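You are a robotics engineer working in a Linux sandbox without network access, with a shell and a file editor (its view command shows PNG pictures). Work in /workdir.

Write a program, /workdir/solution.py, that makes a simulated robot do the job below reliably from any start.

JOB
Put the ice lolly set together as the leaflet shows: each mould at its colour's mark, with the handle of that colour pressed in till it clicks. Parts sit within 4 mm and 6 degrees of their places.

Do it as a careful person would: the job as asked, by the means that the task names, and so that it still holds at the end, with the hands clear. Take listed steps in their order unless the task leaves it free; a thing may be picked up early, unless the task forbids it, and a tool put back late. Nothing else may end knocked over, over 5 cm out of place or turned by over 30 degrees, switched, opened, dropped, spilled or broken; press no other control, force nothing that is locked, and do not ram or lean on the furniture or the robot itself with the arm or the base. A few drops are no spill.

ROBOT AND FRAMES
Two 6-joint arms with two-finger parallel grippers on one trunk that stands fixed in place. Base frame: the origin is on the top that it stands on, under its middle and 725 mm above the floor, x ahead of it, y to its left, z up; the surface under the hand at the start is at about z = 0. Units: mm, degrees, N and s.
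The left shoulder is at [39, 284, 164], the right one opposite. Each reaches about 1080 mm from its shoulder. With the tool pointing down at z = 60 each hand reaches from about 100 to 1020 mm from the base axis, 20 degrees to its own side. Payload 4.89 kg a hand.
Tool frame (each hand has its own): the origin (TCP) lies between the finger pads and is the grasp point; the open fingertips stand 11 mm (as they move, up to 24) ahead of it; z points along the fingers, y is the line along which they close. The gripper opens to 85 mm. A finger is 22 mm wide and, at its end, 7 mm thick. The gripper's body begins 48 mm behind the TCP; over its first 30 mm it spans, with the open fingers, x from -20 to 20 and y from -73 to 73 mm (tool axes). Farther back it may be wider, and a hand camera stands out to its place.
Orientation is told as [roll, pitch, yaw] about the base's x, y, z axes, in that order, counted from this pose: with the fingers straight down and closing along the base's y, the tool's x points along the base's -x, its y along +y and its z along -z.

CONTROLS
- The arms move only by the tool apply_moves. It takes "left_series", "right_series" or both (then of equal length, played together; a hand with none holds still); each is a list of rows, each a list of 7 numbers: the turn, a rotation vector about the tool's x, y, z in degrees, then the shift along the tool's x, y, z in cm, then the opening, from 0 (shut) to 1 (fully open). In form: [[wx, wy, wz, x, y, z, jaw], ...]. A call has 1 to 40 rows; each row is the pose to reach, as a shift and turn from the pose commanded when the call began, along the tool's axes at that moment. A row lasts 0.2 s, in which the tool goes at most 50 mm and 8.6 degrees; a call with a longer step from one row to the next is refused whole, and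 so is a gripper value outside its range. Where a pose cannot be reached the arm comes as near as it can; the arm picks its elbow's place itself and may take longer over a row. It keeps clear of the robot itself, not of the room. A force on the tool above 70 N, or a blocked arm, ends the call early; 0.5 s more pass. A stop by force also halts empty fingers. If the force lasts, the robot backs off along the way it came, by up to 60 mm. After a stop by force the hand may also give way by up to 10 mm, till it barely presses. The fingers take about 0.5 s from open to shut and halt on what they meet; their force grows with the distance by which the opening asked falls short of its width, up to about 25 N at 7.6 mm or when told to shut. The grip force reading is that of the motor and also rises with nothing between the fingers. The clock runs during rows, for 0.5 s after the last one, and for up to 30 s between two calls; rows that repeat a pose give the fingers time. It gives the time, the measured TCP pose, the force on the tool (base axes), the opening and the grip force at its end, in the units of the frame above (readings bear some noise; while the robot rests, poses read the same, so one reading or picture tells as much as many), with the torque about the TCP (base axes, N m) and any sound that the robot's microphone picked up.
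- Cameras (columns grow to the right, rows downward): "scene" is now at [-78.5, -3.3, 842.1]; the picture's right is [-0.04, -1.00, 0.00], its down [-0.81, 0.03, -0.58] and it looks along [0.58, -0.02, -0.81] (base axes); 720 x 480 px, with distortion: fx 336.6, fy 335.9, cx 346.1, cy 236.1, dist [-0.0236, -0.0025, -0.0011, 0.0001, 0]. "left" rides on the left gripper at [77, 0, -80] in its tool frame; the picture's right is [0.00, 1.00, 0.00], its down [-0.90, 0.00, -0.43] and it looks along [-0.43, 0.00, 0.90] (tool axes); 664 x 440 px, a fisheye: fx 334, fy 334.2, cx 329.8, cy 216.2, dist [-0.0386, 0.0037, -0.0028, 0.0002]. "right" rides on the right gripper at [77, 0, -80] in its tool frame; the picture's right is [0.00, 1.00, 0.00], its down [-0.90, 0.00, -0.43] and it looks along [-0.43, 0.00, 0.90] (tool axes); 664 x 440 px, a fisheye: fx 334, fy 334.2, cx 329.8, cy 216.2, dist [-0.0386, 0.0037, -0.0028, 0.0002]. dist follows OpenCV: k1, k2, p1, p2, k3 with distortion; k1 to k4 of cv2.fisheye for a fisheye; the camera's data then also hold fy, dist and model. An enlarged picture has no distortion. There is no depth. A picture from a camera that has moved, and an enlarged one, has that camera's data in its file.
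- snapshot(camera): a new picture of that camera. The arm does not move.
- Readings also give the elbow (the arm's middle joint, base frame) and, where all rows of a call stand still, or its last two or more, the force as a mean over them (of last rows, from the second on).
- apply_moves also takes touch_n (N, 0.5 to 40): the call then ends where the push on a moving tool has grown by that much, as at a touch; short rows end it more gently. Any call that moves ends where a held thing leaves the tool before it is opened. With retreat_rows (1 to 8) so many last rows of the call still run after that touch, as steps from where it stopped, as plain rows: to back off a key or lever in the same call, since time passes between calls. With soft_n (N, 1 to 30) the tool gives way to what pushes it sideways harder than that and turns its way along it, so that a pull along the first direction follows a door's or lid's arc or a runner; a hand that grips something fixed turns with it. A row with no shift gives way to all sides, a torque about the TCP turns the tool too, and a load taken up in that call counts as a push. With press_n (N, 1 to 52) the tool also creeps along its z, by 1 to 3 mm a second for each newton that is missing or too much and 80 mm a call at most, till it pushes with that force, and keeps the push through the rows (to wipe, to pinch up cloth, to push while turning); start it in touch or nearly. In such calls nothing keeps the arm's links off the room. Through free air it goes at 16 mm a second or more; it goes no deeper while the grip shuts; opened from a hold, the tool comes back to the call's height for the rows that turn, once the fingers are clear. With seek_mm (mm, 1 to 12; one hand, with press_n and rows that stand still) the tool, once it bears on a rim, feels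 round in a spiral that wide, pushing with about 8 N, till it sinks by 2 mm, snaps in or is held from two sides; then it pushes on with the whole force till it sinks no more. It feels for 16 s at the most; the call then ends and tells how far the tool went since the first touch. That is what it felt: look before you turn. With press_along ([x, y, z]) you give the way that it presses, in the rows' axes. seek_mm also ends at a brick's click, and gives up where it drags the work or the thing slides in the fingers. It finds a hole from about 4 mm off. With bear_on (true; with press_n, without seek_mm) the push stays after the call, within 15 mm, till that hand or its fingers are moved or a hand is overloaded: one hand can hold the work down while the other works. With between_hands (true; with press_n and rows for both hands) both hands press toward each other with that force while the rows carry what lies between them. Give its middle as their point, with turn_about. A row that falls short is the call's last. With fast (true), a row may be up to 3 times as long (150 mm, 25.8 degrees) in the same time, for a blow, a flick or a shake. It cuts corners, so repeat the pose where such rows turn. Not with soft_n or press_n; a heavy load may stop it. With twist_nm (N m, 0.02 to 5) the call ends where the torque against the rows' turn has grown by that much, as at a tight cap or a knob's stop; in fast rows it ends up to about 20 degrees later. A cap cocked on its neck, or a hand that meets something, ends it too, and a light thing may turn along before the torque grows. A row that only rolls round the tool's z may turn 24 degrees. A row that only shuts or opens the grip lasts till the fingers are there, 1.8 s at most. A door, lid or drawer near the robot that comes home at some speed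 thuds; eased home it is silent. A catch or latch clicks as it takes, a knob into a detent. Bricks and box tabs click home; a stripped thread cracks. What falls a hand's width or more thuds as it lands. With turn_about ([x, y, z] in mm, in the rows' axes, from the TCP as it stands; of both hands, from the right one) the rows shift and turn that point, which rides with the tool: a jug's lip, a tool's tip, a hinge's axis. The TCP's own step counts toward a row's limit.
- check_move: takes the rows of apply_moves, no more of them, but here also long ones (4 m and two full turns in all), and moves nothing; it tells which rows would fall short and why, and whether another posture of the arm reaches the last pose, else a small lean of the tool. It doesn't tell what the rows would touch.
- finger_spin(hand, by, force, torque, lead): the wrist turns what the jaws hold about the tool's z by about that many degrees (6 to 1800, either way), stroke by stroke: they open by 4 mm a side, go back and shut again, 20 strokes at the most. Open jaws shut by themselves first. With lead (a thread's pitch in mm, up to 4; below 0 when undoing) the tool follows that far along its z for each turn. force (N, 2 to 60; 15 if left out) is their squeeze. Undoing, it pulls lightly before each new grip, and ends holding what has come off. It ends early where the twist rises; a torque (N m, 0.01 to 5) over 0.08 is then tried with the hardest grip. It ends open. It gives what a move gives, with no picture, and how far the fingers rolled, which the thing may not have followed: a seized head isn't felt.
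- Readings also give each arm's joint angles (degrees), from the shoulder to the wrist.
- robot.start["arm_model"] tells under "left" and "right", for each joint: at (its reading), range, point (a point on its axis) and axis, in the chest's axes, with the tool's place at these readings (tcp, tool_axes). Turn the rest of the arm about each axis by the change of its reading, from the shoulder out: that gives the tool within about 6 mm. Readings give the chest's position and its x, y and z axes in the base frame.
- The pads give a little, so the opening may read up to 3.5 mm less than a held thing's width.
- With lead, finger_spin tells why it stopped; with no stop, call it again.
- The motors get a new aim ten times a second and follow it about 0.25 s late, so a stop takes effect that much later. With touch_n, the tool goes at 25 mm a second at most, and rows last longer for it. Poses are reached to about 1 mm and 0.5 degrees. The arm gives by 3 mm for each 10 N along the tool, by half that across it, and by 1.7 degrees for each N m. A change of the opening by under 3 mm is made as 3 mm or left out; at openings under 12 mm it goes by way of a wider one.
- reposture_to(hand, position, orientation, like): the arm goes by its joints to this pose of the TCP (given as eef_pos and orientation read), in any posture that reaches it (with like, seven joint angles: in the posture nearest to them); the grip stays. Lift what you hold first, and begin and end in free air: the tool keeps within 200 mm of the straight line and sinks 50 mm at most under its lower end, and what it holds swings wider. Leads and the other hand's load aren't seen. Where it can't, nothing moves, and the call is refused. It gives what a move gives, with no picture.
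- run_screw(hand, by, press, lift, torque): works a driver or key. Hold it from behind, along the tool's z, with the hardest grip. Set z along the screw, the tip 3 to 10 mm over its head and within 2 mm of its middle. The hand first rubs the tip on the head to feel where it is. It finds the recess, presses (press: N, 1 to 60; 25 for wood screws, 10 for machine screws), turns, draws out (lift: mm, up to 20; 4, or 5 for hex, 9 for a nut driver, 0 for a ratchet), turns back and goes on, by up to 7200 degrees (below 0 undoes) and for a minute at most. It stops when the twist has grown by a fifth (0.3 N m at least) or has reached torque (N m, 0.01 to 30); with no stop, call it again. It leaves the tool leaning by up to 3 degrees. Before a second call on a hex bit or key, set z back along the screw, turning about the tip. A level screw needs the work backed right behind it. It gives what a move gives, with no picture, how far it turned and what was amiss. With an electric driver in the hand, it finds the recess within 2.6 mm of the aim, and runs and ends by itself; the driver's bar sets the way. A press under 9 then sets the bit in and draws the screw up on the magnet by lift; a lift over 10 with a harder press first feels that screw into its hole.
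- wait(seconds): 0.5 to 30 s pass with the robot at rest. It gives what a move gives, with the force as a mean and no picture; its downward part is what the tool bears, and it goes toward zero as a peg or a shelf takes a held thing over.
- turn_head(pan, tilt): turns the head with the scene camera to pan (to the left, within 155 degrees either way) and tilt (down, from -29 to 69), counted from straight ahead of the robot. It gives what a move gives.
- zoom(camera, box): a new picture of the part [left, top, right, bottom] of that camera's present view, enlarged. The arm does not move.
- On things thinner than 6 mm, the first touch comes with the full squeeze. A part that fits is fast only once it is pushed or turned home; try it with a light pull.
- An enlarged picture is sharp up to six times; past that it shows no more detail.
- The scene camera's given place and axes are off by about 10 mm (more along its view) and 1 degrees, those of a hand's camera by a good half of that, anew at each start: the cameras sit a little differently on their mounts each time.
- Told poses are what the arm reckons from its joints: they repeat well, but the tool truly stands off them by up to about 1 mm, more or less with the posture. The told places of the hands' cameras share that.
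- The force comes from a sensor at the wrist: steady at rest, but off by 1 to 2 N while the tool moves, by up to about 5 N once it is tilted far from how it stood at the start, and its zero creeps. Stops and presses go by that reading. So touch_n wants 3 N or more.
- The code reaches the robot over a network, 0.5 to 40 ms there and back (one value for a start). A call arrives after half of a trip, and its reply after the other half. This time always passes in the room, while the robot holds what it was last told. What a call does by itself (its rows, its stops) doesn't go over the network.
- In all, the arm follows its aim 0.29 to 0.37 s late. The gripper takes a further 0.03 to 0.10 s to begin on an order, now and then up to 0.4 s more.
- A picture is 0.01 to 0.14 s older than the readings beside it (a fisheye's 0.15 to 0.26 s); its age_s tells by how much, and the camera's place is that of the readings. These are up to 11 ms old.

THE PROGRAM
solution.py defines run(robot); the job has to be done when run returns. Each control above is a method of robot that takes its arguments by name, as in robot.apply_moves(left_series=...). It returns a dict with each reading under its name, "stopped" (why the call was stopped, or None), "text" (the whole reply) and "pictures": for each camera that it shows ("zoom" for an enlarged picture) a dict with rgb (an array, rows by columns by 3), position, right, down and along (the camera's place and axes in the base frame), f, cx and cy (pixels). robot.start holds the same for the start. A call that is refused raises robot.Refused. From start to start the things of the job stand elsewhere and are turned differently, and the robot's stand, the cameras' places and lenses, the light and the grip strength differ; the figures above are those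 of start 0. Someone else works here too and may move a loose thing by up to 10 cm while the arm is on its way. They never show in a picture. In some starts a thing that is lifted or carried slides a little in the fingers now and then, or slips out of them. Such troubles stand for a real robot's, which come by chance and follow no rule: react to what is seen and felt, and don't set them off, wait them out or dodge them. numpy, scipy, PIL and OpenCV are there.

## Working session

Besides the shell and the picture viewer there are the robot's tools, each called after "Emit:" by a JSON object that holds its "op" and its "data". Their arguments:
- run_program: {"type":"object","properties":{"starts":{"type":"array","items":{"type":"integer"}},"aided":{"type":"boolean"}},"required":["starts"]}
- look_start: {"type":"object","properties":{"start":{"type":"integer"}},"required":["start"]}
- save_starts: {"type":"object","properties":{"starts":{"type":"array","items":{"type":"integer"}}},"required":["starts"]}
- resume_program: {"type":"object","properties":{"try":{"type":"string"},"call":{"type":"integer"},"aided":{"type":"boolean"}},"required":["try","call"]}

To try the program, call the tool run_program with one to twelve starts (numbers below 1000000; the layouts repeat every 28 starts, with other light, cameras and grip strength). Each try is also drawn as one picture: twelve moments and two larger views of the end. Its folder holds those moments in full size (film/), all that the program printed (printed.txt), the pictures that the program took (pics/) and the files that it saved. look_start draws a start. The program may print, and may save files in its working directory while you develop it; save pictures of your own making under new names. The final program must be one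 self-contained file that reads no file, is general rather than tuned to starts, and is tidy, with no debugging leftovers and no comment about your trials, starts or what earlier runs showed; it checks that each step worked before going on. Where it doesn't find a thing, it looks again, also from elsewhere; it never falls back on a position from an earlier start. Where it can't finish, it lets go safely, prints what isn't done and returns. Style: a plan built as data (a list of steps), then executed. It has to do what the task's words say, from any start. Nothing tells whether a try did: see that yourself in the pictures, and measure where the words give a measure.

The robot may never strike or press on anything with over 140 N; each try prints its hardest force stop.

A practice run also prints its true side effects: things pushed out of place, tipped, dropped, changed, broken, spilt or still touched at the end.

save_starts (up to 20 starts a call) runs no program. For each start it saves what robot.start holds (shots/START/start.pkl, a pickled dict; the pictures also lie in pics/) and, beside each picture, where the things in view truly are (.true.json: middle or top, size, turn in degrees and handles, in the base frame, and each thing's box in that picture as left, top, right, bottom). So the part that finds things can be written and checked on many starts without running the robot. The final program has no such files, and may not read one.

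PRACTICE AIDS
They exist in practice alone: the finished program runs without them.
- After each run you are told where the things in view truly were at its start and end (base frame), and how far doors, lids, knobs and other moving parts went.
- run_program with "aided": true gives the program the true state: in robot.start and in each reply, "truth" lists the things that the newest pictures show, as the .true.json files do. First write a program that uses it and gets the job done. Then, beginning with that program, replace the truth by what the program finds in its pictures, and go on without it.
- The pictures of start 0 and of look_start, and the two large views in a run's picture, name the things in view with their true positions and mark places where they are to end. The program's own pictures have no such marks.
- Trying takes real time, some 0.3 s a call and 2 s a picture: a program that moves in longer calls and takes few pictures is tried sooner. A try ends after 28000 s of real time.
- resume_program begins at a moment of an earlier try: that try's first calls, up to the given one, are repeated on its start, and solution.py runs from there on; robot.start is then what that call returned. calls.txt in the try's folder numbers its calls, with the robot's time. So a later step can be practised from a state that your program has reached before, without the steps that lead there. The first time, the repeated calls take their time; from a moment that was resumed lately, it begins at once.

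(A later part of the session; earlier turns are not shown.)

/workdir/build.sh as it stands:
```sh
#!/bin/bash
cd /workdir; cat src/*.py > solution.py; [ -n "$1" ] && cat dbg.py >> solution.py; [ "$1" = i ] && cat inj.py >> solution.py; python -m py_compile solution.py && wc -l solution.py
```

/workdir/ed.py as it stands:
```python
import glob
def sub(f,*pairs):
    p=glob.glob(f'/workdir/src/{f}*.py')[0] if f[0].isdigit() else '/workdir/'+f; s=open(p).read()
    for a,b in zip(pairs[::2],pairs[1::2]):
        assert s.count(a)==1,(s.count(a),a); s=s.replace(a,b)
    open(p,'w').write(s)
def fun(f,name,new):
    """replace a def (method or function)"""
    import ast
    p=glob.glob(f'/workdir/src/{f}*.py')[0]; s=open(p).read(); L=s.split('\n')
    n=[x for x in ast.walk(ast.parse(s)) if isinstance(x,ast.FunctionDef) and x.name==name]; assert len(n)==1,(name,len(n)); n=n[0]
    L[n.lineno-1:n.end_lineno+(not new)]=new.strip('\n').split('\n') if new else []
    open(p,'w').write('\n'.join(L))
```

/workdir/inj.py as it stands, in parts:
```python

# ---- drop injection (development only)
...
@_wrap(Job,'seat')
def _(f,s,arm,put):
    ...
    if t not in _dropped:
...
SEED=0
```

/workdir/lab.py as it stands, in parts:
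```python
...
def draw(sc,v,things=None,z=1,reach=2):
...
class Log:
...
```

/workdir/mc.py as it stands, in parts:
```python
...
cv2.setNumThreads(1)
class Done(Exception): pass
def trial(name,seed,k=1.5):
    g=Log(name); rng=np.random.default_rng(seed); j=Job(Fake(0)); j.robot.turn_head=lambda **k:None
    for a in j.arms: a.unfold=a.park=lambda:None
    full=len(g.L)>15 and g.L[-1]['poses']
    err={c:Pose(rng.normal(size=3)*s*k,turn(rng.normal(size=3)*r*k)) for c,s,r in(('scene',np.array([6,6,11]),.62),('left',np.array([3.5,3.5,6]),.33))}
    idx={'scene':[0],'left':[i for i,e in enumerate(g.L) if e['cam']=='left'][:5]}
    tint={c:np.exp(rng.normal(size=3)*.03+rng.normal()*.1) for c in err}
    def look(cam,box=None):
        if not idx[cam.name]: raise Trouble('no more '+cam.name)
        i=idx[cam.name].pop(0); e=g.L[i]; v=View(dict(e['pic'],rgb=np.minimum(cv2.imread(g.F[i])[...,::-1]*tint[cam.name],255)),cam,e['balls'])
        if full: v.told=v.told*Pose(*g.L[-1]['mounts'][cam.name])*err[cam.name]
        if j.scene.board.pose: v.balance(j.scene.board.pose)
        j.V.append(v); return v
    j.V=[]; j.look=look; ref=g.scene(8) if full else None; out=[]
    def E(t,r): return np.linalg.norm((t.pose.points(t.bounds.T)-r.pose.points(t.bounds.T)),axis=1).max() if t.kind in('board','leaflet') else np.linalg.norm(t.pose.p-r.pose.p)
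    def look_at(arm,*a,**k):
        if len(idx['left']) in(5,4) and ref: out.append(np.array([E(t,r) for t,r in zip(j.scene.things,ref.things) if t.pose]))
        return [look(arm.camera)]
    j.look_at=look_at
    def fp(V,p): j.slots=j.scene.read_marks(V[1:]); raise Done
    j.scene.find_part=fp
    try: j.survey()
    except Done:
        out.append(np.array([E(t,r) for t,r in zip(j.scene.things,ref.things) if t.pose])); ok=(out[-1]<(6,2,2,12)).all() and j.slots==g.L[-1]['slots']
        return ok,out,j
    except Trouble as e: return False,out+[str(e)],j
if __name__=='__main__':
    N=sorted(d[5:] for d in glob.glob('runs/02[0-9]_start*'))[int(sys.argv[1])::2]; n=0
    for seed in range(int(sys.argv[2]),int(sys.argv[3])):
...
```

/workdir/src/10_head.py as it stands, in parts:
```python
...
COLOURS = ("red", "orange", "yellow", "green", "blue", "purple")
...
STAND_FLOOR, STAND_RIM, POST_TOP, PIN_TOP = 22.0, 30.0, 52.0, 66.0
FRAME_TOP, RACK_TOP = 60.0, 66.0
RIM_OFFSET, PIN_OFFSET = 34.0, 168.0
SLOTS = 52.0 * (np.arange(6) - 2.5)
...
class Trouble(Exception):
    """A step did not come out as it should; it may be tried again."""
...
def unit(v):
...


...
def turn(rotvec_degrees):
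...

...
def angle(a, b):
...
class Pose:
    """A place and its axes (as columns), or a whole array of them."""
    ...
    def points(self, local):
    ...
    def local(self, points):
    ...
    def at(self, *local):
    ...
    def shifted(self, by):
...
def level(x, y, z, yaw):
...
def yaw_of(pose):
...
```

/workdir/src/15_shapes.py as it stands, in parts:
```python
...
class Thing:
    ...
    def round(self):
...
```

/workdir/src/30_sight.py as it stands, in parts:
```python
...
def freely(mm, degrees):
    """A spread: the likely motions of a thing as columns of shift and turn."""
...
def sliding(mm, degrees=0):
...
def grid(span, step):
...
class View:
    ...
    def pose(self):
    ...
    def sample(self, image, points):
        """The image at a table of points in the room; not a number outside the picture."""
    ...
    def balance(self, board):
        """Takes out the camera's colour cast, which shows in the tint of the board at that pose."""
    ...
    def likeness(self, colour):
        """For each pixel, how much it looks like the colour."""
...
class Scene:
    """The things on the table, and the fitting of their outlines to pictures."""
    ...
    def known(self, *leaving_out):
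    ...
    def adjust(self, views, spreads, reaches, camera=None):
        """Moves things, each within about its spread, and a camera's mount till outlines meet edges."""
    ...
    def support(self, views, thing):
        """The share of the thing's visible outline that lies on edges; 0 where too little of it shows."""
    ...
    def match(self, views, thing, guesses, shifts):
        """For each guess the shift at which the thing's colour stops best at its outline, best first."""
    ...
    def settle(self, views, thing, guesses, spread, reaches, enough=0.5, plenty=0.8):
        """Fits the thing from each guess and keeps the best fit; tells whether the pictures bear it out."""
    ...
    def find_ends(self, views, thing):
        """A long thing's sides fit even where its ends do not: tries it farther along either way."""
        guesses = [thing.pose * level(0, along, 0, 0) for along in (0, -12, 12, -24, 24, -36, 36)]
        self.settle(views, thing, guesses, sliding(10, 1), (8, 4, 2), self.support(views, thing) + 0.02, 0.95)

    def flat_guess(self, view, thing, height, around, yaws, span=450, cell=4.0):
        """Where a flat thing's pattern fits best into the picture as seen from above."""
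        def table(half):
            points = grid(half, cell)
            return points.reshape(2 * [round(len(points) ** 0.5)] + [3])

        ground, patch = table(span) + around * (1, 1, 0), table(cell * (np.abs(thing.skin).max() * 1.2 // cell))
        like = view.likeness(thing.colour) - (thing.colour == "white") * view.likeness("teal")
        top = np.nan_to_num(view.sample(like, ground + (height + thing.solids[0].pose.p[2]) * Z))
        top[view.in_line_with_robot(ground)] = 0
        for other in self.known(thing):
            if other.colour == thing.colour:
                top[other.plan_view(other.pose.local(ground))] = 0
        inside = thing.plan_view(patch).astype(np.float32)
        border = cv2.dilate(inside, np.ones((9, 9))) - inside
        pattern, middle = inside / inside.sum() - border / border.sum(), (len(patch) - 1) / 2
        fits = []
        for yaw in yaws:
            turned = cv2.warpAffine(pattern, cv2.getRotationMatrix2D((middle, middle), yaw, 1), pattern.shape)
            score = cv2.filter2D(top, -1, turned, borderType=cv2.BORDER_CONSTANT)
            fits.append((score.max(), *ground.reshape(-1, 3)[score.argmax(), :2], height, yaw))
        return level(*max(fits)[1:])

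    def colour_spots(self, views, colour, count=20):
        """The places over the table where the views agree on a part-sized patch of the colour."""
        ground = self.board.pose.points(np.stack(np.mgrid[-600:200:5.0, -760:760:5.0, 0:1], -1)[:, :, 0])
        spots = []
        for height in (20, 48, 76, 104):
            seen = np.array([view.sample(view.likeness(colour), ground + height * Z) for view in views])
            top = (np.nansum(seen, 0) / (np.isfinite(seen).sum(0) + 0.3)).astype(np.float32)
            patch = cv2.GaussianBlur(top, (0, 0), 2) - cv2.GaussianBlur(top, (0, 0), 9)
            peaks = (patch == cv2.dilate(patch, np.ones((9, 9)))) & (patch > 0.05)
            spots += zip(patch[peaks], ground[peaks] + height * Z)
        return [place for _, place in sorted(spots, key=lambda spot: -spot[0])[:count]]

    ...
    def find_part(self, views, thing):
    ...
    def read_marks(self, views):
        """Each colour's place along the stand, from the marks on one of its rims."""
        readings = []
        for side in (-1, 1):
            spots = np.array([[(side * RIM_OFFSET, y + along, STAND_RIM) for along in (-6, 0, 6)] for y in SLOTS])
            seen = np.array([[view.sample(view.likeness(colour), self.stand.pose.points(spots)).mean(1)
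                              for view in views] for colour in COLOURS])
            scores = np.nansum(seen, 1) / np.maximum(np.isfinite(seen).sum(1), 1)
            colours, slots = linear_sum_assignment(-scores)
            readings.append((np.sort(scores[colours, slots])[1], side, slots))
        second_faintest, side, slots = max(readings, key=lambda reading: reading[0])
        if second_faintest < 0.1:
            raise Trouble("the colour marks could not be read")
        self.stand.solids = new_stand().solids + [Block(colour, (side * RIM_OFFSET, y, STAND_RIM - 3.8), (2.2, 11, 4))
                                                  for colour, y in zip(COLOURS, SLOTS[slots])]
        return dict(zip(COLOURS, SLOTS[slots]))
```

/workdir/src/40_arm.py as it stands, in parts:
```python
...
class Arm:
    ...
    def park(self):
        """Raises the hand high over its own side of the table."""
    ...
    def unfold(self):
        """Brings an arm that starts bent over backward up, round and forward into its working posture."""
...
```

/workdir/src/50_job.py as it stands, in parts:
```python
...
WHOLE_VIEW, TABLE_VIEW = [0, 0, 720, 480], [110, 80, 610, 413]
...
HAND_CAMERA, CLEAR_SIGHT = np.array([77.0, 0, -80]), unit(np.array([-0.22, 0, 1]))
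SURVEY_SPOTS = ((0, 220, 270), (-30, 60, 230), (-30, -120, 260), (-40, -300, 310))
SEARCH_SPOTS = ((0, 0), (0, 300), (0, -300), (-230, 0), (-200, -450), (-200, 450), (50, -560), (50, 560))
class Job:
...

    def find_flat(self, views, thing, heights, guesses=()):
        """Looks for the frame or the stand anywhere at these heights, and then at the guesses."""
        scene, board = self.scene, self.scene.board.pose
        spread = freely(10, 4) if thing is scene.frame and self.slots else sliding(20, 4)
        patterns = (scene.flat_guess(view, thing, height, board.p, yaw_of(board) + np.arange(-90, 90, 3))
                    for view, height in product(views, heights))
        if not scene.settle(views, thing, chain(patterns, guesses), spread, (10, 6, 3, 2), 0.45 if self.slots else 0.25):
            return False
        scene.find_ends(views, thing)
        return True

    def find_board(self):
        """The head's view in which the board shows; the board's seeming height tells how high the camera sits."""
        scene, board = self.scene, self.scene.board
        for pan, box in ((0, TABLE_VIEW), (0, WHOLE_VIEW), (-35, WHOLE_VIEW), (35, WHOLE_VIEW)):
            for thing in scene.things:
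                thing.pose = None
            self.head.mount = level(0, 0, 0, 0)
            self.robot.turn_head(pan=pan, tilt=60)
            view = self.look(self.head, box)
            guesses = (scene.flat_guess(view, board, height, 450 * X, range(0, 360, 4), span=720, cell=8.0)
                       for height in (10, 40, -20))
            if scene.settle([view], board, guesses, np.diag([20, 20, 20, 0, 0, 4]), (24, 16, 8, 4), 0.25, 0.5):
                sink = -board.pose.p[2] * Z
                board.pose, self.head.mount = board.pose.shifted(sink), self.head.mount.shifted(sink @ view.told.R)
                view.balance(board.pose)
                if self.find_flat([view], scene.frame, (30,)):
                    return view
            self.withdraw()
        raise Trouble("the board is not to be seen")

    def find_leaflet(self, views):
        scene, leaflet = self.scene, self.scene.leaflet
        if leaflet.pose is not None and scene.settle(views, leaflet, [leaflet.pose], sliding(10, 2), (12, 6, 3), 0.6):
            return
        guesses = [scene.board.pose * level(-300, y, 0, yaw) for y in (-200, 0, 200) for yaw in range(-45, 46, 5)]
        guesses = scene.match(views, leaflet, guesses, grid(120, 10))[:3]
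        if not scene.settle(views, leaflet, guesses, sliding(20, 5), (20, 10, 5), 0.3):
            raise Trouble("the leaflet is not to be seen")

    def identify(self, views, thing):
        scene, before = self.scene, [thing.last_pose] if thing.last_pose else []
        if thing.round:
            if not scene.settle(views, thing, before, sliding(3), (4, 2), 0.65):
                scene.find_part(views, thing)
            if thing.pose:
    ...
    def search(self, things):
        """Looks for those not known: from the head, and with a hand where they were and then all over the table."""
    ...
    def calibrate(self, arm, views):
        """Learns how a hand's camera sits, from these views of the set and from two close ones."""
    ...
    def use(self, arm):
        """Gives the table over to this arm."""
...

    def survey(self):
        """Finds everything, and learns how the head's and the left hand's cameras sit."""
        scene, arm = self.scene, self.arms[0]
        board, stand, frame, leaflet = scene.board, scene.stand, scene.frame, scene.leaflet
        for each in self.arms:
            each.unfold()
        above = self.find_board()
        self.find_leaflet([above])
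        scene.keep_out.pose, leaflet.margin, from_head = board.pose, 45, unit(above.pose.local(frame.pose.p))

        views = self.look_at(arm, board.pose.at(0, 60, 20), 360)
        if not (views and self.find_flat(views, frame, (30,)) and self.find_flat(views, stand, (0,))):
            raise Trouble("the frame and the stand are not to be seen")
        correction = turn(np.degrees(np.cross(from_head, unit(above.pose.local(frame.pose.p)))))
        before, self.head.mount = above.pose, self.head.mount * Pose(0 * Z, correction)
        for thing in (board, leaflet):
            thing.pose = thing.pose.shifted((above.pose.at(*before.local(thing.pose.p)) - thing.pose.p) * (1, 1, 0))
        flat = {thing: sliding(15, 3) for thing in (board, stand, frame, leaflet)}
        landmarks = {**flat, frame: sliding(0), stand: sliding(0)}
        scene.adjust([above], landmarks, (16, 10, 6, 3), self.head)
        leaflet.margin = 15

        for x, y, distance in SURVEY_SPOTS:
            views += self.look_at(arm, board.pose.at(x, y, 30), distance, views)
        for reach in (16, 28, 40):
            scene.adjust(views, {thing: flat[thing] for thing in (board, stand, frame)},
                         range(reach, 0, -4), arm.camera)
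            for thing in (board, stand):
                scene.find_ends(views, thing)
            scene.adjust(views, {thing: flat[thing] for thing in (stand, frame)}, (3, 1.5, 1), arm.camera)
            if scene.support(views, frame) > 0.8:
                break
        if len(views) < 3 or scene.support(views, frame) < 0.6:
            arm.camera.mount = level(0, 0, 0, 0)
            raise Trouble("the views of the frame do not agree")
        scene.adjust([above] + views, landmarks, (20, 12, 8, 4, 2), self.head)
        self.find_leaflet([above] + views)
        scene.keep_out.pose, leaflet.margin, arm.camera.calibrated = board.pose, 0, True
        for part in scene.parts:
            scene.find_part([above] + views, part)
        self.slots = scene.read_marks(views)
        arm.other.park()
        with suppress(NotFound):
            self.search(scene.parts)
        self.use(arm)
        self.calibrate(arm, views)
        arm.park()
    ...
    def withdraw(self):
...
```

```bash
cd /workdir && cat > t20.py <<'E'
from mc import *
_s=Scene.settle; ims=[]
def st(s,V,t,g,*a,**k):
    g=list(g) if sys._getframe(1).f_code.co_name!='find_flat' else g
    r=_s(s,V,t,g,*a,**k); n=sys._getframe(1).f_code.co_name
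    if len(V)==1: print(n,t,r,t.pose and (t.pose.p,round(yaw_of(t.pose)),round(s.support(V,t),2)),[(q.p,round(yaw_of(q))) for q in g] if n=='find_board' else '')
    if n=='find_ends' and len(V)==1 and t.kind=='frame': ims.append(cv2.resize(draw(s,V[0]),(400,266)))
    return r
Scene.settle=st
for a in (('021_start11',604),('022_start19',708)): trial(*a)
cv2.imwrite('m.png',np.vstack([np.hstack(ims[:2]),np.hstack(ims[2:4])]))
E
python t20.py | sed 's/array//g; s/np.float64//g'
```

```text
find_board board True (([ 637.6, -132.8,  -65.4]), -179, (0.58)) [(([ 602., -152.,   10.]), 180), (([530., -32.,  40.]), 0), (([618., -72., -20.]), 0)]
find_flat frame True (([482.9,  24.4,  30. ]), 180, (0.34)) 
find_ends frame False (([482.9,  24.4,  30. ]), 180, (0.34)) 
find_leaflet leaflet True (([891.1,   9. ,   0. ]), -179, (0.52)) 
find_flat frame True (([382.3,  26.3,  30. ]), -179, (0.7)) 
find_ends frame True (([382.3,  24.5,  30. ]), -179, (0.72)) 
find_flat stand True (([548.3, -13.4,   0. ]), -180, (0.69)) 
find_ends stand True (([548.3, -22.2,   0. ]), -180, (0.73)) 
find_board board True (([333.9, -28.5,   0.3]), 46, (0.96)) [(([338., -32.,  10.]), 44), (([322., -40.,  40.]), 44), (([346., -32., -20.]), 48)]
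find_flat frame True (([218.4, -70.9,  30. ]), 45, (0.98)) 
find_ends frame False (([218.4, -70.9,  30. ]), 45, (0.98)) 
find_leaflet leaflet True (([ 127.2, -271. ,    0. ]), 39, (0.77)) 
find_flat frame True (([286.3, -57.7,  30. ]), 45, (0.32)) 
find_ends frame True (([316.1, -88.2,  30. ]), 45, (0.34)) 
find_flat stand True (([429.3,  10.4,   0. ]), 45, (0.55)) 
find_ends stand True (([411.1,  28.4,   0. ]), 45, (0.62)) 
```

View /workdir/m.png

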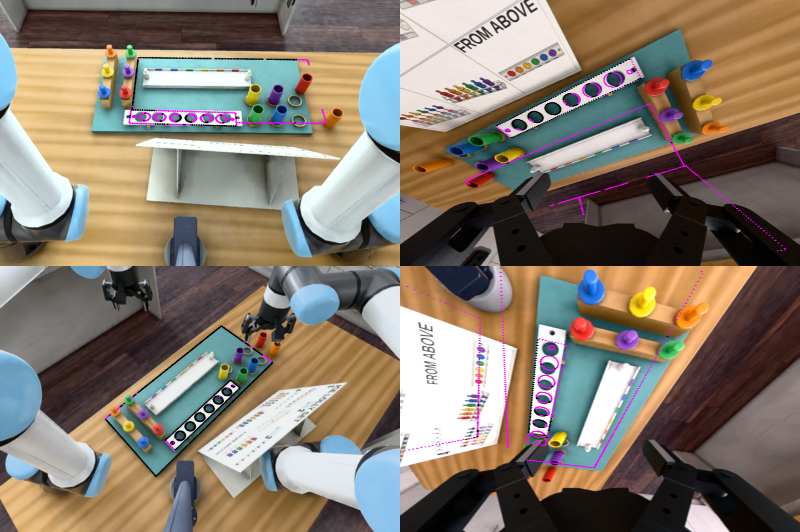

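```bash
cd /workdir && python - <<'E'
from ed import *
sub('30','for along in (0, -12, 12, -24, 24, -36, 36)]','for along in (0, -13, 13, -26, 26, -39, 39, -52, 52)]',
'''    def colour_spots(self''','''    def first_sight(self, view, thing, height, around, yaws, **search):
        """Finds a flat thing that lies at this height; what it seems to be off that is put down to the camera."""
        guesses = (self.flat_guess(view, thing, height + share * view.pose.p[2], around, yaws, **search)
                   for share in (0, 0.035, -0.035))
        if not self.settle([view], thing, guesses, np.diag([20, 20, 20, 0, 0, 4]), (16, 10, 6, 3), 0.25, 0.9):
            return False
        self.find_ends([view], thing)
        rise = (height - thing.pose.p[2]) * Z
        thing.pose, view.camera.mount = thing.pose.shifted(rise), view.camera.mount.shifted(rise @ view.told.R)
        return True

    def colour_spots(self''')
fun('50','find_flat','''
    def find_flat(self, views, thing, heights, guesses=()):
        """Looks for the frame or the stand anywhere at these heights, and then at the guesses."""
        scene, board = self.scene, self.scene.board.pose
        spread = freely(10, 4) if thing is scene.frame and self.slots else sliding(20, 4)
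        patterns = (scene.flat_guess(view, thing, height, board.p, yaw_of(board) + HALF_TURN)
                    for view, height in product(views, heights))
        found = scene.settle(views, thing, chain(patterns, guesses), spread, (10, 6, 3, 2), 0.45 if self.slots else 0.25)
        if found:
            scene.find_ends(views, thing)
        return found
''')
fun('50','find_board','''
    def find_board(self):
        """Starts afresh and tells the head's view in which board and frame show."""
        scene = self.scene
        for pan, box in ((0, TABLE_VIEW), (0, WHOLE_VIEW), (-35, WHOLE_VIEW), (35, WHOLE_VIEW)):
            for thing in scene.things:
                thing.pose = None
            self.head.mount, self.slots = level(0, 0, 0, 0), {}
            self.robot.turn_head(pan=pan, tilt=60)
            view = self.look(self.head, box)
            if scene.first_sight(view, scene.board, 0, 450 * X, HALF_TURN, span=720, cell=8.0):
                view.balance(scene.board.pose)
                if self.find_flat([view], scene.frame, (FRAME_WAITING,)):
                    return view
            self.withdraw()
        raise Trouble("the board is not to be seen")
''')
sub('50','''        found = scene.settle(views, thing, chain(patterns, guesses), spread, (10, 6, 3, 2), 0.45 if self.slots else 0.25)
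''','''        enough = 0.45 if self.slots else 0.25
        found = scene.settle(views, thing, chain(patterns, guesses), spread, (10, 6, 3, 2), enough)
''','''        if not (views and self.find_flat(views, frame, (30,)) and self.find_flat(views, stand, (0,))):
''','''        if not (views and scene.first_sight(*views, frame, FRAME_WAITING, board.pose.p, yaw_of(board.pose) + HALF_TURN)
                and self.find_flat(views, stand, (0,))):
''','''SURVEY_SPOTS = ''','''HALF_TURN = np.arange(-90.0, 90, 3)
SURVEY_SPOTS = ''')
sub('10','FRAME_TOP, RACK_TOP = 60.0, 66.0','FRAME_WAITING, FRAME_TOP, RACK_TOP = 30.0, 60.0, 66.0')
sub('mc.py',"ok=(out[-1]<(6,2,2,12)).all()","ok=(out[-1]<(6,2,2,12)).all() and out[1].max()<32")
E
python lint.py; python t19.py "[('021_start11',604),('022_start19',708),('020_start3',3)]" | grep need | cut -c1-210; export OMP_NUM_THREADS=1 OPENBLAS_NUM_THREADS=1;  time (python mc.py 0 8 11 > o1.txt 2>&1 & python mc.py 1 8 11 > o2.txt 2>&1; wait); cat o1.txt o2.txt | grep -v "8034.*no more left" | cut -c1-200 | tail -30
```

```text
unused def run
need [-9.4  6.2 14.3] [-0.4 -0.5  0. ] False [array([38.5, 27. , 71.2]), array([19.9, 19. , 18.5, 55.2]), array([0.7, 0.1, 0.1, 0.6])]
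need [ -8.7   4.9 -27.3] [ 0.3 -0.2  0.4] True [array([58.3, 51. , 57. ]), array([17.5, 12.7, 13.5, 16.8]), array([0. , 0.3, 0.4, 0.1])]
need [10.6  1.5  7.8] [-1.6 -0.1  0.2] True [array([31.3, 27.8, 28.4]), array([12.9, 18. , 17.6, 14.8]), array([0. , 0.3, 0.1, 0.1])]
023_start10006 811 [15.1 16.7 93.2] [ 7.  12.2 11.9 81.2] [0.5 0.4 0.2 1.2]
020_start22 902 [23.7 14.5 19. ] [13.5 17.8 17.5 15.2] the views of the frame do not agree
023_start10006 1011 [19.5 21.4 17.7] [27.5 17.4 16.5 20.7] the views of the frame do not agree
51 trials
020_start3 953 [85.3 29.7 31.8] [59.   5.8  6.   9.6] [0.  0.3 0.2 0.1]
022_start12 1057 [52.1  2.4  5.6] [61.6  6.8  6.6  8.8] [0.1 0.3 0.4 0.3]
51 trials
real	7m37.637s
user	14m20.804s
sys	0m17.943s
```

```bash
cd /workdir && cat > t20.py <<'E'
from mc import *
_s=Scene.settle; ims=[]
def st(s,V,t,g,*a,**k):
    n=sys._getframe(1).f_code.co_name
    def spy():
        for q in g:
            yield q
            if len(V)==1 and n in W: print('   ',q.p,round(yaw_of(q)),'->',t.pose.p,round(yaw_of(t.pose)),round(s.support(V,t),2))
    r=_s(s,V,t,spy(),*a,**k)
    if len(V)==1 and (r or n!='find_ends'): print(n,t,r,t.pose.p,round(yaw_of(t.pose)),round(s.support(V,t),2))
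    if n=='find_leaflet' and len(V)==1: ims.append(cv2.resize(draw(s,V[0]),(420,280)))
    return r
Scene.settle=st
for *a,W in eval(sys.argv[1]): print(a); trial(*a)
cv2.imwrite('m2.png',np.hstack(ims))
E
python t20.py "[('023_start10006',811,'find_leaflet'),('020_start3',953,'first_sight'),('021_start11',604,'find_leaflet')]" | cut -c1-120; python t19.py "[('020_start22',902),('023_start10006',1011)]" | grep -v ^scene | cut -c1-170
```

```text
['023_start10006', 811]
first_sight board True [ 514.3 -154.   -44.7] 0 0.84
find_flat frame True [ 400.7 -103.3   30. ] 0 0.67
    [ 234.3 -143.3    0. ] 0 -> [ 238.  -145.6    0. ] -1 0.62
    [ 233.8 -233.3    0. ] 0 -> [ 236.6 -232.4    0. ] -1 0.64
    [ 224.3 -163.3    0. ] 5 -> [ 235.8 -167.1    0. ] 0 0.41
find_leaflet leaflet True [ 236.6 -232.4    0. ] -1 0.64
first_sight frame True [378.4 -87.5  41. ] 0 0.99
find_flat stand True [ 538.5 -133.1    0. ] 0 0.84
['020_start3', 953]
    [506. -80.   0.] 0 -> [510.6 -80.4  -7.9] 1 0.71
    [482.  -80.   28.5] 0 -> [510.5 -80.4  -7.7] 1 0.71
    [522.  -72.  -28.5] 3 -> [518.4 -75.4 -21.3] 1 0.77
first_sight board True [518.4 -75.4 -21.3] 1 0.77
find_ends board True [ 519.1 -128.6  -21.3] 1 0.79
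find_flat frame True [401.8 -16.8  30. ] 1 0.88
find_leaflet leaflet True [205.8 -76.3   0. ] 5 0.77
first_sight frame True [393.9   5.9  34.6] 0 0.98
find_flat stand True [555.2 -38.4   0. ] 1 0.84
['021_start11', 604]
first_sight board True [532.2 -38.   37.8] 1 0.75
find_flat frame True [413.5  24.1  30. ] 1 0.78
    [ 242.2 -152.2    0. ] -4 -> [ 245.2 -172.4    0. ] -3 0.78
    [259.5  37.8   0. ] -4 -> [257.   41.7   0. ] -3 0.46
    [ 245.  -172.2    0. ] -4 -> [ 245.2 -172.1    0. ] -3 0.77
find_leaflet leaflet True [ 245.2 -172.4    0. ] -3 0.78
first_sight frame True [384.6  27.9  40.7] 0 0.98
find_flat stand True [545.4 -16.1   0. ] 0 0.83
left [-2.5 -0.6  0. ] [ 0.1  1.7 -3.2] board [486.5 -46.3] 3.4 0.45 stand [535.4 -26.9] 3.5 0.35 frame [372.4   8. ] 3.5 0.42
left [-0.5  0.3  2. ] [ 0.4  1.4 -3.3] stand [535.3 -27. ] 3.4 0.33 frame [373.    8.1] 3.4 0.42
left [-10.9  -7.9  -3.6] [-1.1  2.4 -4.7] board [485.5 -53.8] 5.3 0.38 stand [533.7 -31.6] 5.4 0.34 frame [368.6  -0.8] 5.1 0.36
left [-11.   -8.9  -3.8] [-1.1  2.5 -4.5] stand [535.6 -55.2] 5.4 0.39 frame [368.4   0.5] 4.9 0.37
left [-12.3 -11.9  -3.5] [-1.8  2.6 -4.1] board [488.9 -71.2] 4.8 0.35 stand [536.6 -45.6] 5.0 0.40 frame [370.1   0.4] 4.6 0.39
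left [-12.3 -11.7  -5.1] [-1.8  2.7 -4.1] stand [536.4 -45. ] 5.0 0.42 frame [369.6   0.7] 4.5 0.40
need [ 7.1 16.6  8.6] [ 0.4 -0.  -0.2] False [array([23.7, 14.5, 19. ]), array([13.5, 17.8, 17.5, 15.2]), 'the views of the frame do not agree']
left [ 2.9  8.5 -7.2] [ 0.1 -0.3  0.5] board [ 516.5 -161.3] -1.5 0.36 stand [ 566.8 -147.7] -1.8 0.23 frame [407.6 -98.8] -1.5 0.36
left [ 1.9  7.5 -6.8] [-0.1 -0.2  0.5] stand [ 567.2 -148.5] -1.6 0.22 frame [408.1 -99.4] -1.5 0.37
left [12.9 -0.4 -8.8] [-1.5 -1.1  0.8] board [ 527.1 -167.3] -4.0 0.19 stand [ 571.2 -146.2] -2.8 0.24 frame [411.8 -93.6] -2.3 0.38
left [10.6  0.3 -9.4] [-1.4 -0.5  0.9] stand [ 571.8 -142.4] -2.3 0.28 frame [412.2 -92.5] -2.1 0.38
left [ 20.3 -17.3 -25.4] [-5.9 -4.8  8.4] board [ 512.7 -169.8] -10.5 0.15 stand [ 566.2 -149. ] -11.6 0.22 frame [411.2 -84. ] -10.8 0.28
left [ 19.6 -16.4 -23. ] [-5.5 -4.7  8.5] stand [ 565.9 -147.8] -11.5 0.23 frame [411.4 -82.8] -10.8 0.28
need [  2.1 -12.  -16.9] [-0.1  0.3 -1. ] False [array([19.5, 21.4, 17.7]), array([27.5, 17.4, 16.5, 20.7]), 'the views of the frame do not agree']
```

View /workdir/m2.png

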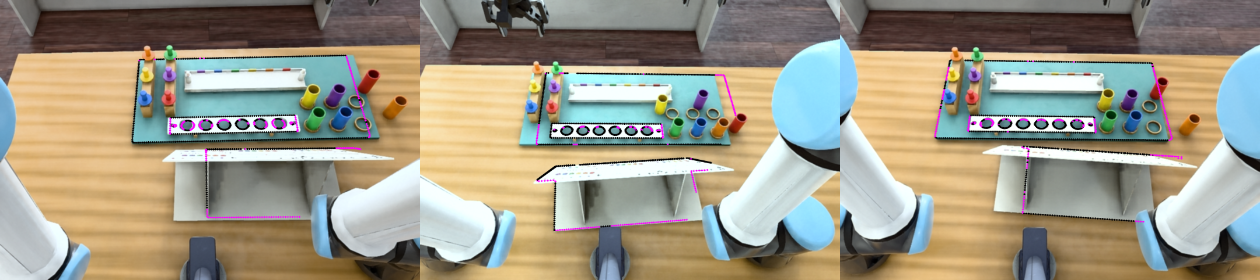

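```bash
cd /workdir && python - <<'E'
from ed import *
fun('30','first_sight','''
    def sight_frame(self, view, around):
        """Finds the waiting frame; by how much it seems too high or too low is put down to the camera's mount."""
        frame = self.frame
        guesses = (self.flat_guess(view, frame, FRAME_WAITING + rise, around) for rise in (0, 15, -15))
        if not self.settle([view], frame, guesses, np.diag([20, 20, 20, 0, 0, 4]), (10, 6, 4, 3, 2), 0.4, 0.9):
            return False
        rise = (FRAME_WAITING - frame.pose.p[2]) * Z
        frame.pose, view.camera.mount = frame.pose.shifted(rise), view.camera.mount.shifted(rise @ view.told.R)
        return True

    def follow_hand(self, view, sighting):
        """Turns the head's camera, with what was found by it alone, till that sighting meets the frame."""
        correction = turn(np.degrees(np.cross(unit(sighting), unit(view.pose.local(self.frame.pose.p)))))
        before, view.camera.mount = view.pose, view.camera.mount * Pose(0 * Z, correction)
        for thing in (self.board, self.leaflet):
            thing.pose = thing.pose.shifted((view.pose.at(*before.local(thing.pose.p)) - thing.pose.p) * (1, 1, 0))

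    def reconcile(self, views):
        """Fits board, stand, frame and a hand camera's mount to its views; tells whether they come to agree."""
        camera, flat = views[0].camera, (self.board, self.stand, self.frame)
        mount, poses = camera.mount, [thing.pose for thing in flat]
        for offset in sorted(grid(14, 14), key=np.linalg.norm):
            camera.mount = mount.shifted(offset)
            for thing, pose in zip(flat, poses):
                thing.pose = pose.shifted(views[0].told.R @ offset * (1, 1, 0))
            self.adjust(views, dict.fromkeys(flat, sliding(15, 3)), (16, 12, 8, 4), camera)
            for thing in flat:
                self.find_ends(views, thing)
            self.adjust(views, dict.fromkeys(flat[1:], sliding(15, 3)), (3, 1.5, 1), camera)
            if self.support(views, self.frame) > 0.7:
                return True
        return False
''')
sub('30','def flat_guess(self, view, thing, height, around, yaws, span=450','def flat_guess(self, view, thing, height, around, span=450',
'        for yaw in yaws:\n','        for yaw in range(-90, 90, 3):\n')
fun('50','find_flat','''
    def find_flat(self, views, thing, heights, guesses=()):
        """Looks for the frame or the stand anywhere at these heights, and then at the guesses."""
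        scene = self.scene
        patterns = (scene.flat_guess(view, thing, height, scene.board.pose.p) for view in views for height in heights)
        spread = freely(10, 4) if thing is scene.frame else sliding(20, 4)
        found = scene.settle(views, thing, chain(patterns, guesses), spread, (10, 6, 3, 2), 0.4)
        if found:
            scene.find_ends(views, thing)
        return found
''')
fun('50','find_board','''
    def find_board(self):
        """Starts afresh and tells the head's view in which board and frame show."""
        scene, board = self.scene, self.scene.board
        for pan, box in ((0, TABLE_VIEW), (0, WHOLE_VIEW), (-35, WHOLE_VIEW), (35, WHOLE_VIEW)):
            for thing in scene.things:
                thing.pose = None
            self.head.mount = self.arms[0].camera.mount = level(0, 0, 0, 0)
            self.robot.turn_head(pan=pan, tilt=60)
            view = self.look(self.head, box)
            guess = partial(scene.flat_guess, view, board, 10, 450 * X, span=720, cell=8.0)
            rough = guess()
            view.balance(rough)
            if (scene.sight_frame(view, rough.p)
                    and scene.settle([view], board, [guess().shifted(-10 * Z)], sliding(20, 4), (20, 12, 8, 4), 0.2)):
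                return view
            self.withdraw()
        raise Trouble("the board is not to be seen")
''')
fun('50','survey','''
    def survey(self):
        """Finds everything, and learns how the head's and the first hand's cameras sit."""
        scene, arm = self.scene, self.arms[0]
        board, stand, frame, leaflet = scene.board, scene.stand, scene.frame, scene.leaflet
        for each in self.arms:
            each.unfold()
        above = self.find_board()
        self.find_leaflet([above])
        scene.keep_out.pose, leaflet.margin, sighting = board.pose, 45, above.pose.local(frame.pose.p)

        views = self.look_at(arm, board.pose.at(0, 60, 20), 360)
        if not (views and scene.sight_frame(*views, board.pose.p) and self.find_flat(views, stand, (0,))):
            raise Trouble("the frame and the stand are not to be seen")
        scene.follow_hand(above, sighting)
        landmarks = {board: sliding(15, 3), stand: sliding(0), frame: sliding(0), leaflet: sliding(15, 3)}
        scene.adjust([above], landmarks, (16, 10, 6, 3), self.head)
        self.find_leaflet([above] + views)
        leaflet.margin = 15

        for x, y, distance in SURVEY_SPOTS:
            views += self.look_at(arm, board.pose.at(x, y, 30), distance, views)
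        if len(views) < 3 or not scene.reconcile(views):
            raise Trouble("the views of the frame do not agree")
        scene.follow_hand(above, sighting, leaflet)
        scene.adjust([above] + views, landmarks, (12, 8, 4, 2), self.head)
        self.find_leaflet([above] + views)
        scene.keep_out.pose, leaflet.margin, arm.camera.calibrated = board.pose, 0, True

        for part in scene.parts:
            scene.find_part([above] + views, part)
        self.slots = scene.read_marks(views)
        arm.other.park()
        with suppress(NotFound):
            self.search(scene.parts)
        self.use(arm)
        self.calibrate(arm, views)
        arm.park()
''')
sub('50','scene.follow_hand(above, sighting)\n','scene.follow_hand(above, sighting, leaflet, board)\n')
sub('30','def follow_hand(self, view, sighting):','def follow_hand(self, view, sighting, *things):','with what was found by it alone','with the things found by it alone','for thing in (self.board, self.leaflet):','for thing in things:')
fun('50','find_leaflet','''
    def find_leaflet(self, views):
        scene, leaflet = self.scene, self.scene.leaflet
        if leaflet.pose and scene.settle(views, leaflet, [leaflet.pose], sliding(10, 2), (12, 6, 3), 0.8):
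            return
        guesses = [scene.board.pose * level(-300, y, 0, yaw) for y in (-200, 0, 200) for yaw in range(-45, 46, 5)]
        fits = []
        for leaflet.pose in filter(None, [leaflet.pose] + scene.match(views, leaflet, guesses, grid(120, 10))[:4]):
            scene.adjust(views, {leaflet: sliding(20, 5)}, (20, 10, 5, 3))
            fits.append(leaflet.pose)
        leaflet.pose, best = None, scene.match(views, leaflet, fits, grid(10, 10))[:1]
        if not scene.settle(views, leaflet, best, sliding(10, 2), (12, 6, 3), 0.3):
            raise Trouble("the leaflet is not to be seen")
''')
sub('50','''        for leaflet.pose in filter(None, [leaflet.pose] + scene.match(views, leaflet, guesses, grid(120, 10))[:4]):
''','''        for guess in filter(None, [leaflet.pose] + scene.match(views, leaflet, guesses, grid(120, 10))[:4]):
            leaflet.pose = guess
''')
sub('mc.py',"and out[1].max()<32","and out[1].max()<32 and np.ptp(out[0])<25")
E
python lint.py; python t19.py "[('021_start11',604),('022_start19',708),('020_start3',3),('023_start10006',811),('020_start3',953),('020_start22',902),('023_start10006',1011),('022_start12',1057)]" | grep need | cut -c40-210; python -c "
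from mc import *
ok,out,j=trial('023_start8034',0); print(out,[(str(t),t.pose.p,round(yaw_of(t.pose)),round(j.scene.support(j.V,t),2)) for t in j.scene.known()],j.head.mount.p)"
```

```text
unused def run
unused name HALF_TURN 1183
True [array([46.7, 35.1, 37.5]), array([19.5, 19. , 18.5, 16.8]), array([0.7, 0.1, 0.1, 0.8])]
4] True [array([60.3, 55.7, 58.2]), array([17.7, 12.7, 13.5, 16.4]), array([0. , 0.3, 0.4, 0.1])]
True [array([21.2, 16.7, 21.2]), array([12.9, 17.8, 17.6, 15. ]), array([0. , 0.3, 0.1, 0. ])]
True [array([10.6, 11.5,  9.6]), array([ 6.7, 12.2, 11.9,  9.1]), array([0.5, 0.2, 0.2, 2. ])]
True [array([35.7, 28.1, 31.1]), array([11.9,  5.8,  6. ,  9.3]), array([0. , 0.3, 0.2, 0.1])]
True [array([21.2, 12.3, 17.4]), array([13.4, 17.8, 17.5, 15.1]), array([0.1, 0.6, 0.5, 0. ])]
 ] True [array([27.8, 26. , 24.4]), array([27.6, 17.4, 16.5, 20.7]), array([0.4, 0.2, 0.2, 1.8])]
e [array([12.8, 13.6, 12.8]), array([12.3,  6.2,  6.6,  8.6]), array([0. , 0.3, 0.4, 0.2])]
['no more left'] [('board', array([ 509.5, -137. ,    0. ]), 0, np.float64(0.75)), ('frame', array([393.1, -77.4,  30. ]), 0, np.float64(0.89)), ('leaflet', array([ 201.4, -107.5,    0. ]), -9, np.float64(0.85))] [ 0.  14.9 25.8]
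```

```bash
cd /workdir && python - <<'E'
from ed import *
sub('50','HALF_TURN = np.arange(-90.0, 90, 3)\n','')
sub('mc.py',"glob.glob('runs/02[0-9]_start*'))","glob.glob('runs/02[0-9]_start*') if '023_start8034' not in d)")
E
export OMP_NUM_THREADS=1 OPENBLAS_NUM_THREADS=1;  time (python mc.py 0 11 19 > o1.txt 2>&1 & python mc.py 1 11 19 > o2.txt 2>&1; wait); cat o1.txt o2.txt | cut -c1-200 | tail -30
```

```text
Still running in the background as job /tmp/bash_jobs.1000/672e7d933818 (pid 7319).
```

```bash
cd /workdir && cat o1.txt o2.txt | cut -c1-200 | tail -30
```

```text
023_start9022 1116 [33.4 27.6 26.1] [33.3 20.5 19.9 26.5] [0.8 0.2 0.3 0.8]
020_start22 1302 [38.6 23.5 23.4] [17.4  9.5  8.9 11. ] the colour marks could not be read
136 trials
023_start7022 1465 [37.6 12.1 31.3] [13.9  4.8  7.  11.8] [0.1 0.1 0.2 0.1]
128 trials
```

```bash
cd /workdir && python t19.py "[('020_start22',1302)]" | cut -c1-190
```

```text
scene [ -4.3 -23.1  -6.1] [-1.3 -0.7 -1. ] board [511.5 -57.7] -0.4 0.61 stand [556.5 -42.9] -0.2 0.83 frame [396.2   3.3] -0.6 0.99 leaflet [218.8 -27.5] -6.9 0.99
left [-0.6 -2.5 -2.7] [ 0.8  0.6 -0.2] board [500.5 -49.8] 0.0 0.93 stand [550.8 -35.2] 0.1 0.86 frame [390.3   9.8] -0.0 0.97
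left [-0.5 -3.3 -2.2] [ 0.6  0.6 -0.1] stand [550.7 -35.4] 0.0 0.86 frame [390.7   9.9] -0.1 0.97
scene [  1.4 -10.  -12.5] [-0.9 -1.4 -1.3] board [500.5 -49.1] 0.1 0.82 stand [550.7 -35.4] 0.0 0.86 frame [390.7   9.9] -0.1 0.97 leaflet [210.2 -22.4] -6.5 0.89
need [-0.6 -3.3 -2.9] [ 0.6  0.6 -0.1] False [array([38.6, 23.5, 23.4]), array([17.4,  9.5,  8.9, 11. ]), 'the colour marks could not be read']
```

View /workdir/m.png

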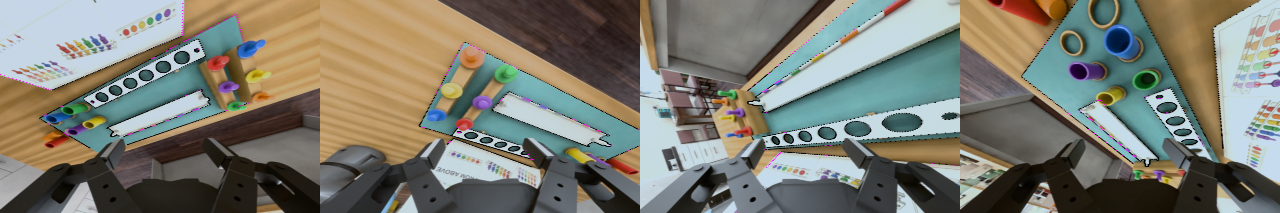

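```bash
cd /workdir && cat > t20.py <<'E'
from mc import *
def sc_(sc,views,wide):
    spots = np.array([[(RIM_OFFSET+dx, y + along, STAND_RIM+dz) for dx,dz in (((0,0),(-1.5,0),(1.5,0),(-2,-3),(2,-3)) if wide else ((0,0),)) for along in (-6, 0, 6)] for y in SLOTS])
    seen = np.array([[view.sample(view.likeness(colour), sc.stand.pose.points(spots)).reshape(6,-1,3).mean(2).max(1) for view in views] for colour in COLOURS])
    return np.nansum(seen, 1) / np.maximum(np.isfinite(seen).sum(1), 1)
np.set_printoptions(precision=2)
ok,out,j=trial('020_start22',1302); print(sc_(j.scene,j.V[1:],0),sc_(j.scene,j.V[1:],1),j.V[1].camera.gains,sep='\n')
for v in j.V[1:]: print(cv2.cvtColor(v.sample(v.rgb,j.scene.stand.pose.points([[(34,y,30) for y in SLOTS]])),cv2.COLOR_RGB2HSV)[0,:3].ravel())
A=[];B=[]
for d in sorted(glob.glob('runs/02[0-9]_start*')):
    g=Log(d[5:])
    if not g.L[-1]['poses']: continue
    s=sc_(g.scene(8),[g.view(i) for i in range(1,6)],1); A.append(np.diag(s)); B.append((s-np.diag(np.diag(s))).max())
A=np.array(A); print(A.min(0),A.mean(0),max(B))
E
python t20.py
```

```text
[[0.39 0.   0.   0.   0.   0.  ]
 [0.04 0.1  0.   0.   0.   0.  ]
 [0.   0.   0.09 0.   0.   0.  ]
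 [0.   0.   0.   0.91 0.   0.  ]
 [0.   0.   0.   0.   0.92 0.  ]
 [0.   0.   0.   0.   0.   0.71]]
[[0.77 0.   0.   0.   0.   0.  ]
 [0.05 0.45 0.   0.   0.   0.  ]
 [0.   0.   0.61 0.   0.   0.  ]
 [0.   0.   0.02 0.99 0.   0.  ]
 [0.   0.   0.   0.   0.93 0.01]
 [0.   0.   0.   0.   0.   0.97]]
[1.   1.14 1.16]
[ 3.06  0.43  0.67 27.47  0.4   0.71 60.    0.34  0.73]
[ 2.76  0.54  0.7  24.69  0.44  0.75 54.12  0.35  0.77]
[ 1.68  0.46  0.77 26.31  0.29  0.77 64.55  0.3   0.79]
[359.66   0.25   0.72  30.61   0.26   0.73  73.64   0.26   0.79]
[15.09  0.53  0.29 26.59  0.35  0.69 65.67  0.3   0.69]
[0.66 0.47 0.68 0.79 0.75 0.6 ] [0.89 0.69 0.86 0.92 0.89 0.87] 0.35081138610839846
```

```bash
cd /workdir && python - <<'E'
from ed import *
sub('30','''        readings = []
        for side in (-1, 1):
            spots = np.array([[(side * RIM_OFFSET, y + along, STAND_RIM) for along in (-6, 0, 6)] for y in SLOTS])
            seen = np.array([[view.sample(view.likeness(colour), self.stand.pose.points(spots)).mean(1)
                              for view in views] for colour in COLOURS])
''','''        readings, across = [], ((-2, -3), (-1.5, 0), (0, 0), (1.5, 0), (2, -3))
        for side in (-1, 1):
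            strips = self.stand.pose.points([[(side * RIM_OFFSET + x, y + along, STAND_RIM + z) for along in (-6, 0, 6)]
                                             for y in SLOTS for x, z in across])
            seen = np.array([[view.sample(view.likeness(colour), strips).mean(1).reshape(len(SLOTS), -1).max(1)
                              for view in views] for colour in COLOURS])
''')
sub('mc.py',"    j.scene.find_part=fp\n","""    def se(p): raise Done
    if PARTS: j.search=se
    else: j.scene.find_part=fp
""","class Done","PARTS=len(sys.argv)>4\nclass Done",
"out.append(np.array([E(t,r) for t,r in zip(j.scene.things,ref.things) if t.pose])); ok=","bad=[(str(t),t.pose and (t.pose.p-r.pose.p,round(angle(t.pose.z,r.pose.z)))) for t,r in zip(j.scene.parts,ref.parts) if PARTS and r.pose and not(t.pose and E(t,r)<4 and abs(t.pose.z@r.pose.z)>.98)]\n        out.append(np.array([E(t,r) for t,r in zip(j.scene.things[:4],ref.things) if t.pose])); ok=not bad and ",
"        return ok,out,j","        return ok,out+bad,j")
E
python lint.py; export OMP_NUM_THREADS=1 OPENBLAS_NUM_THREADS=1;  time (python mc.py 0 20 21 p > o1.txt 2>&1 & python mc.py 1 20 21 p > o2.txt 2>&1; wait); cat o1.txt o2.txt | cut -c1-250 | tail -30
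```

```text
unused def run
023_start6065 2015 [16.3 14.  13. ] [9.6 9.7 8.3 6.9] [0.1 0.4 0.5 0.1] ('orange mould', None)
17 trials
023_start1009 2061 [32.5 25.8 30.1] [1.  0.4 0.9 0.9] [0.1 0.1 0.  0.1] ('red mould', None)
023_start3033 2063 [21.7 22.5 24. ] [14.2  9.3  8.6 11.7] [0.2 0.  0.1 2.6] ('red mould', (array([ 0.2, -4.2, -5.8]), 6)) ('orange mould', (array([-1.1, -4. , -4.1]), 1))
16 trials
real	6m59.741s
user	12m41.703s
sys	0m15.783s
```

```bash
cd /workdir && ./build.sh d
```

```text
1744 solution.py
```

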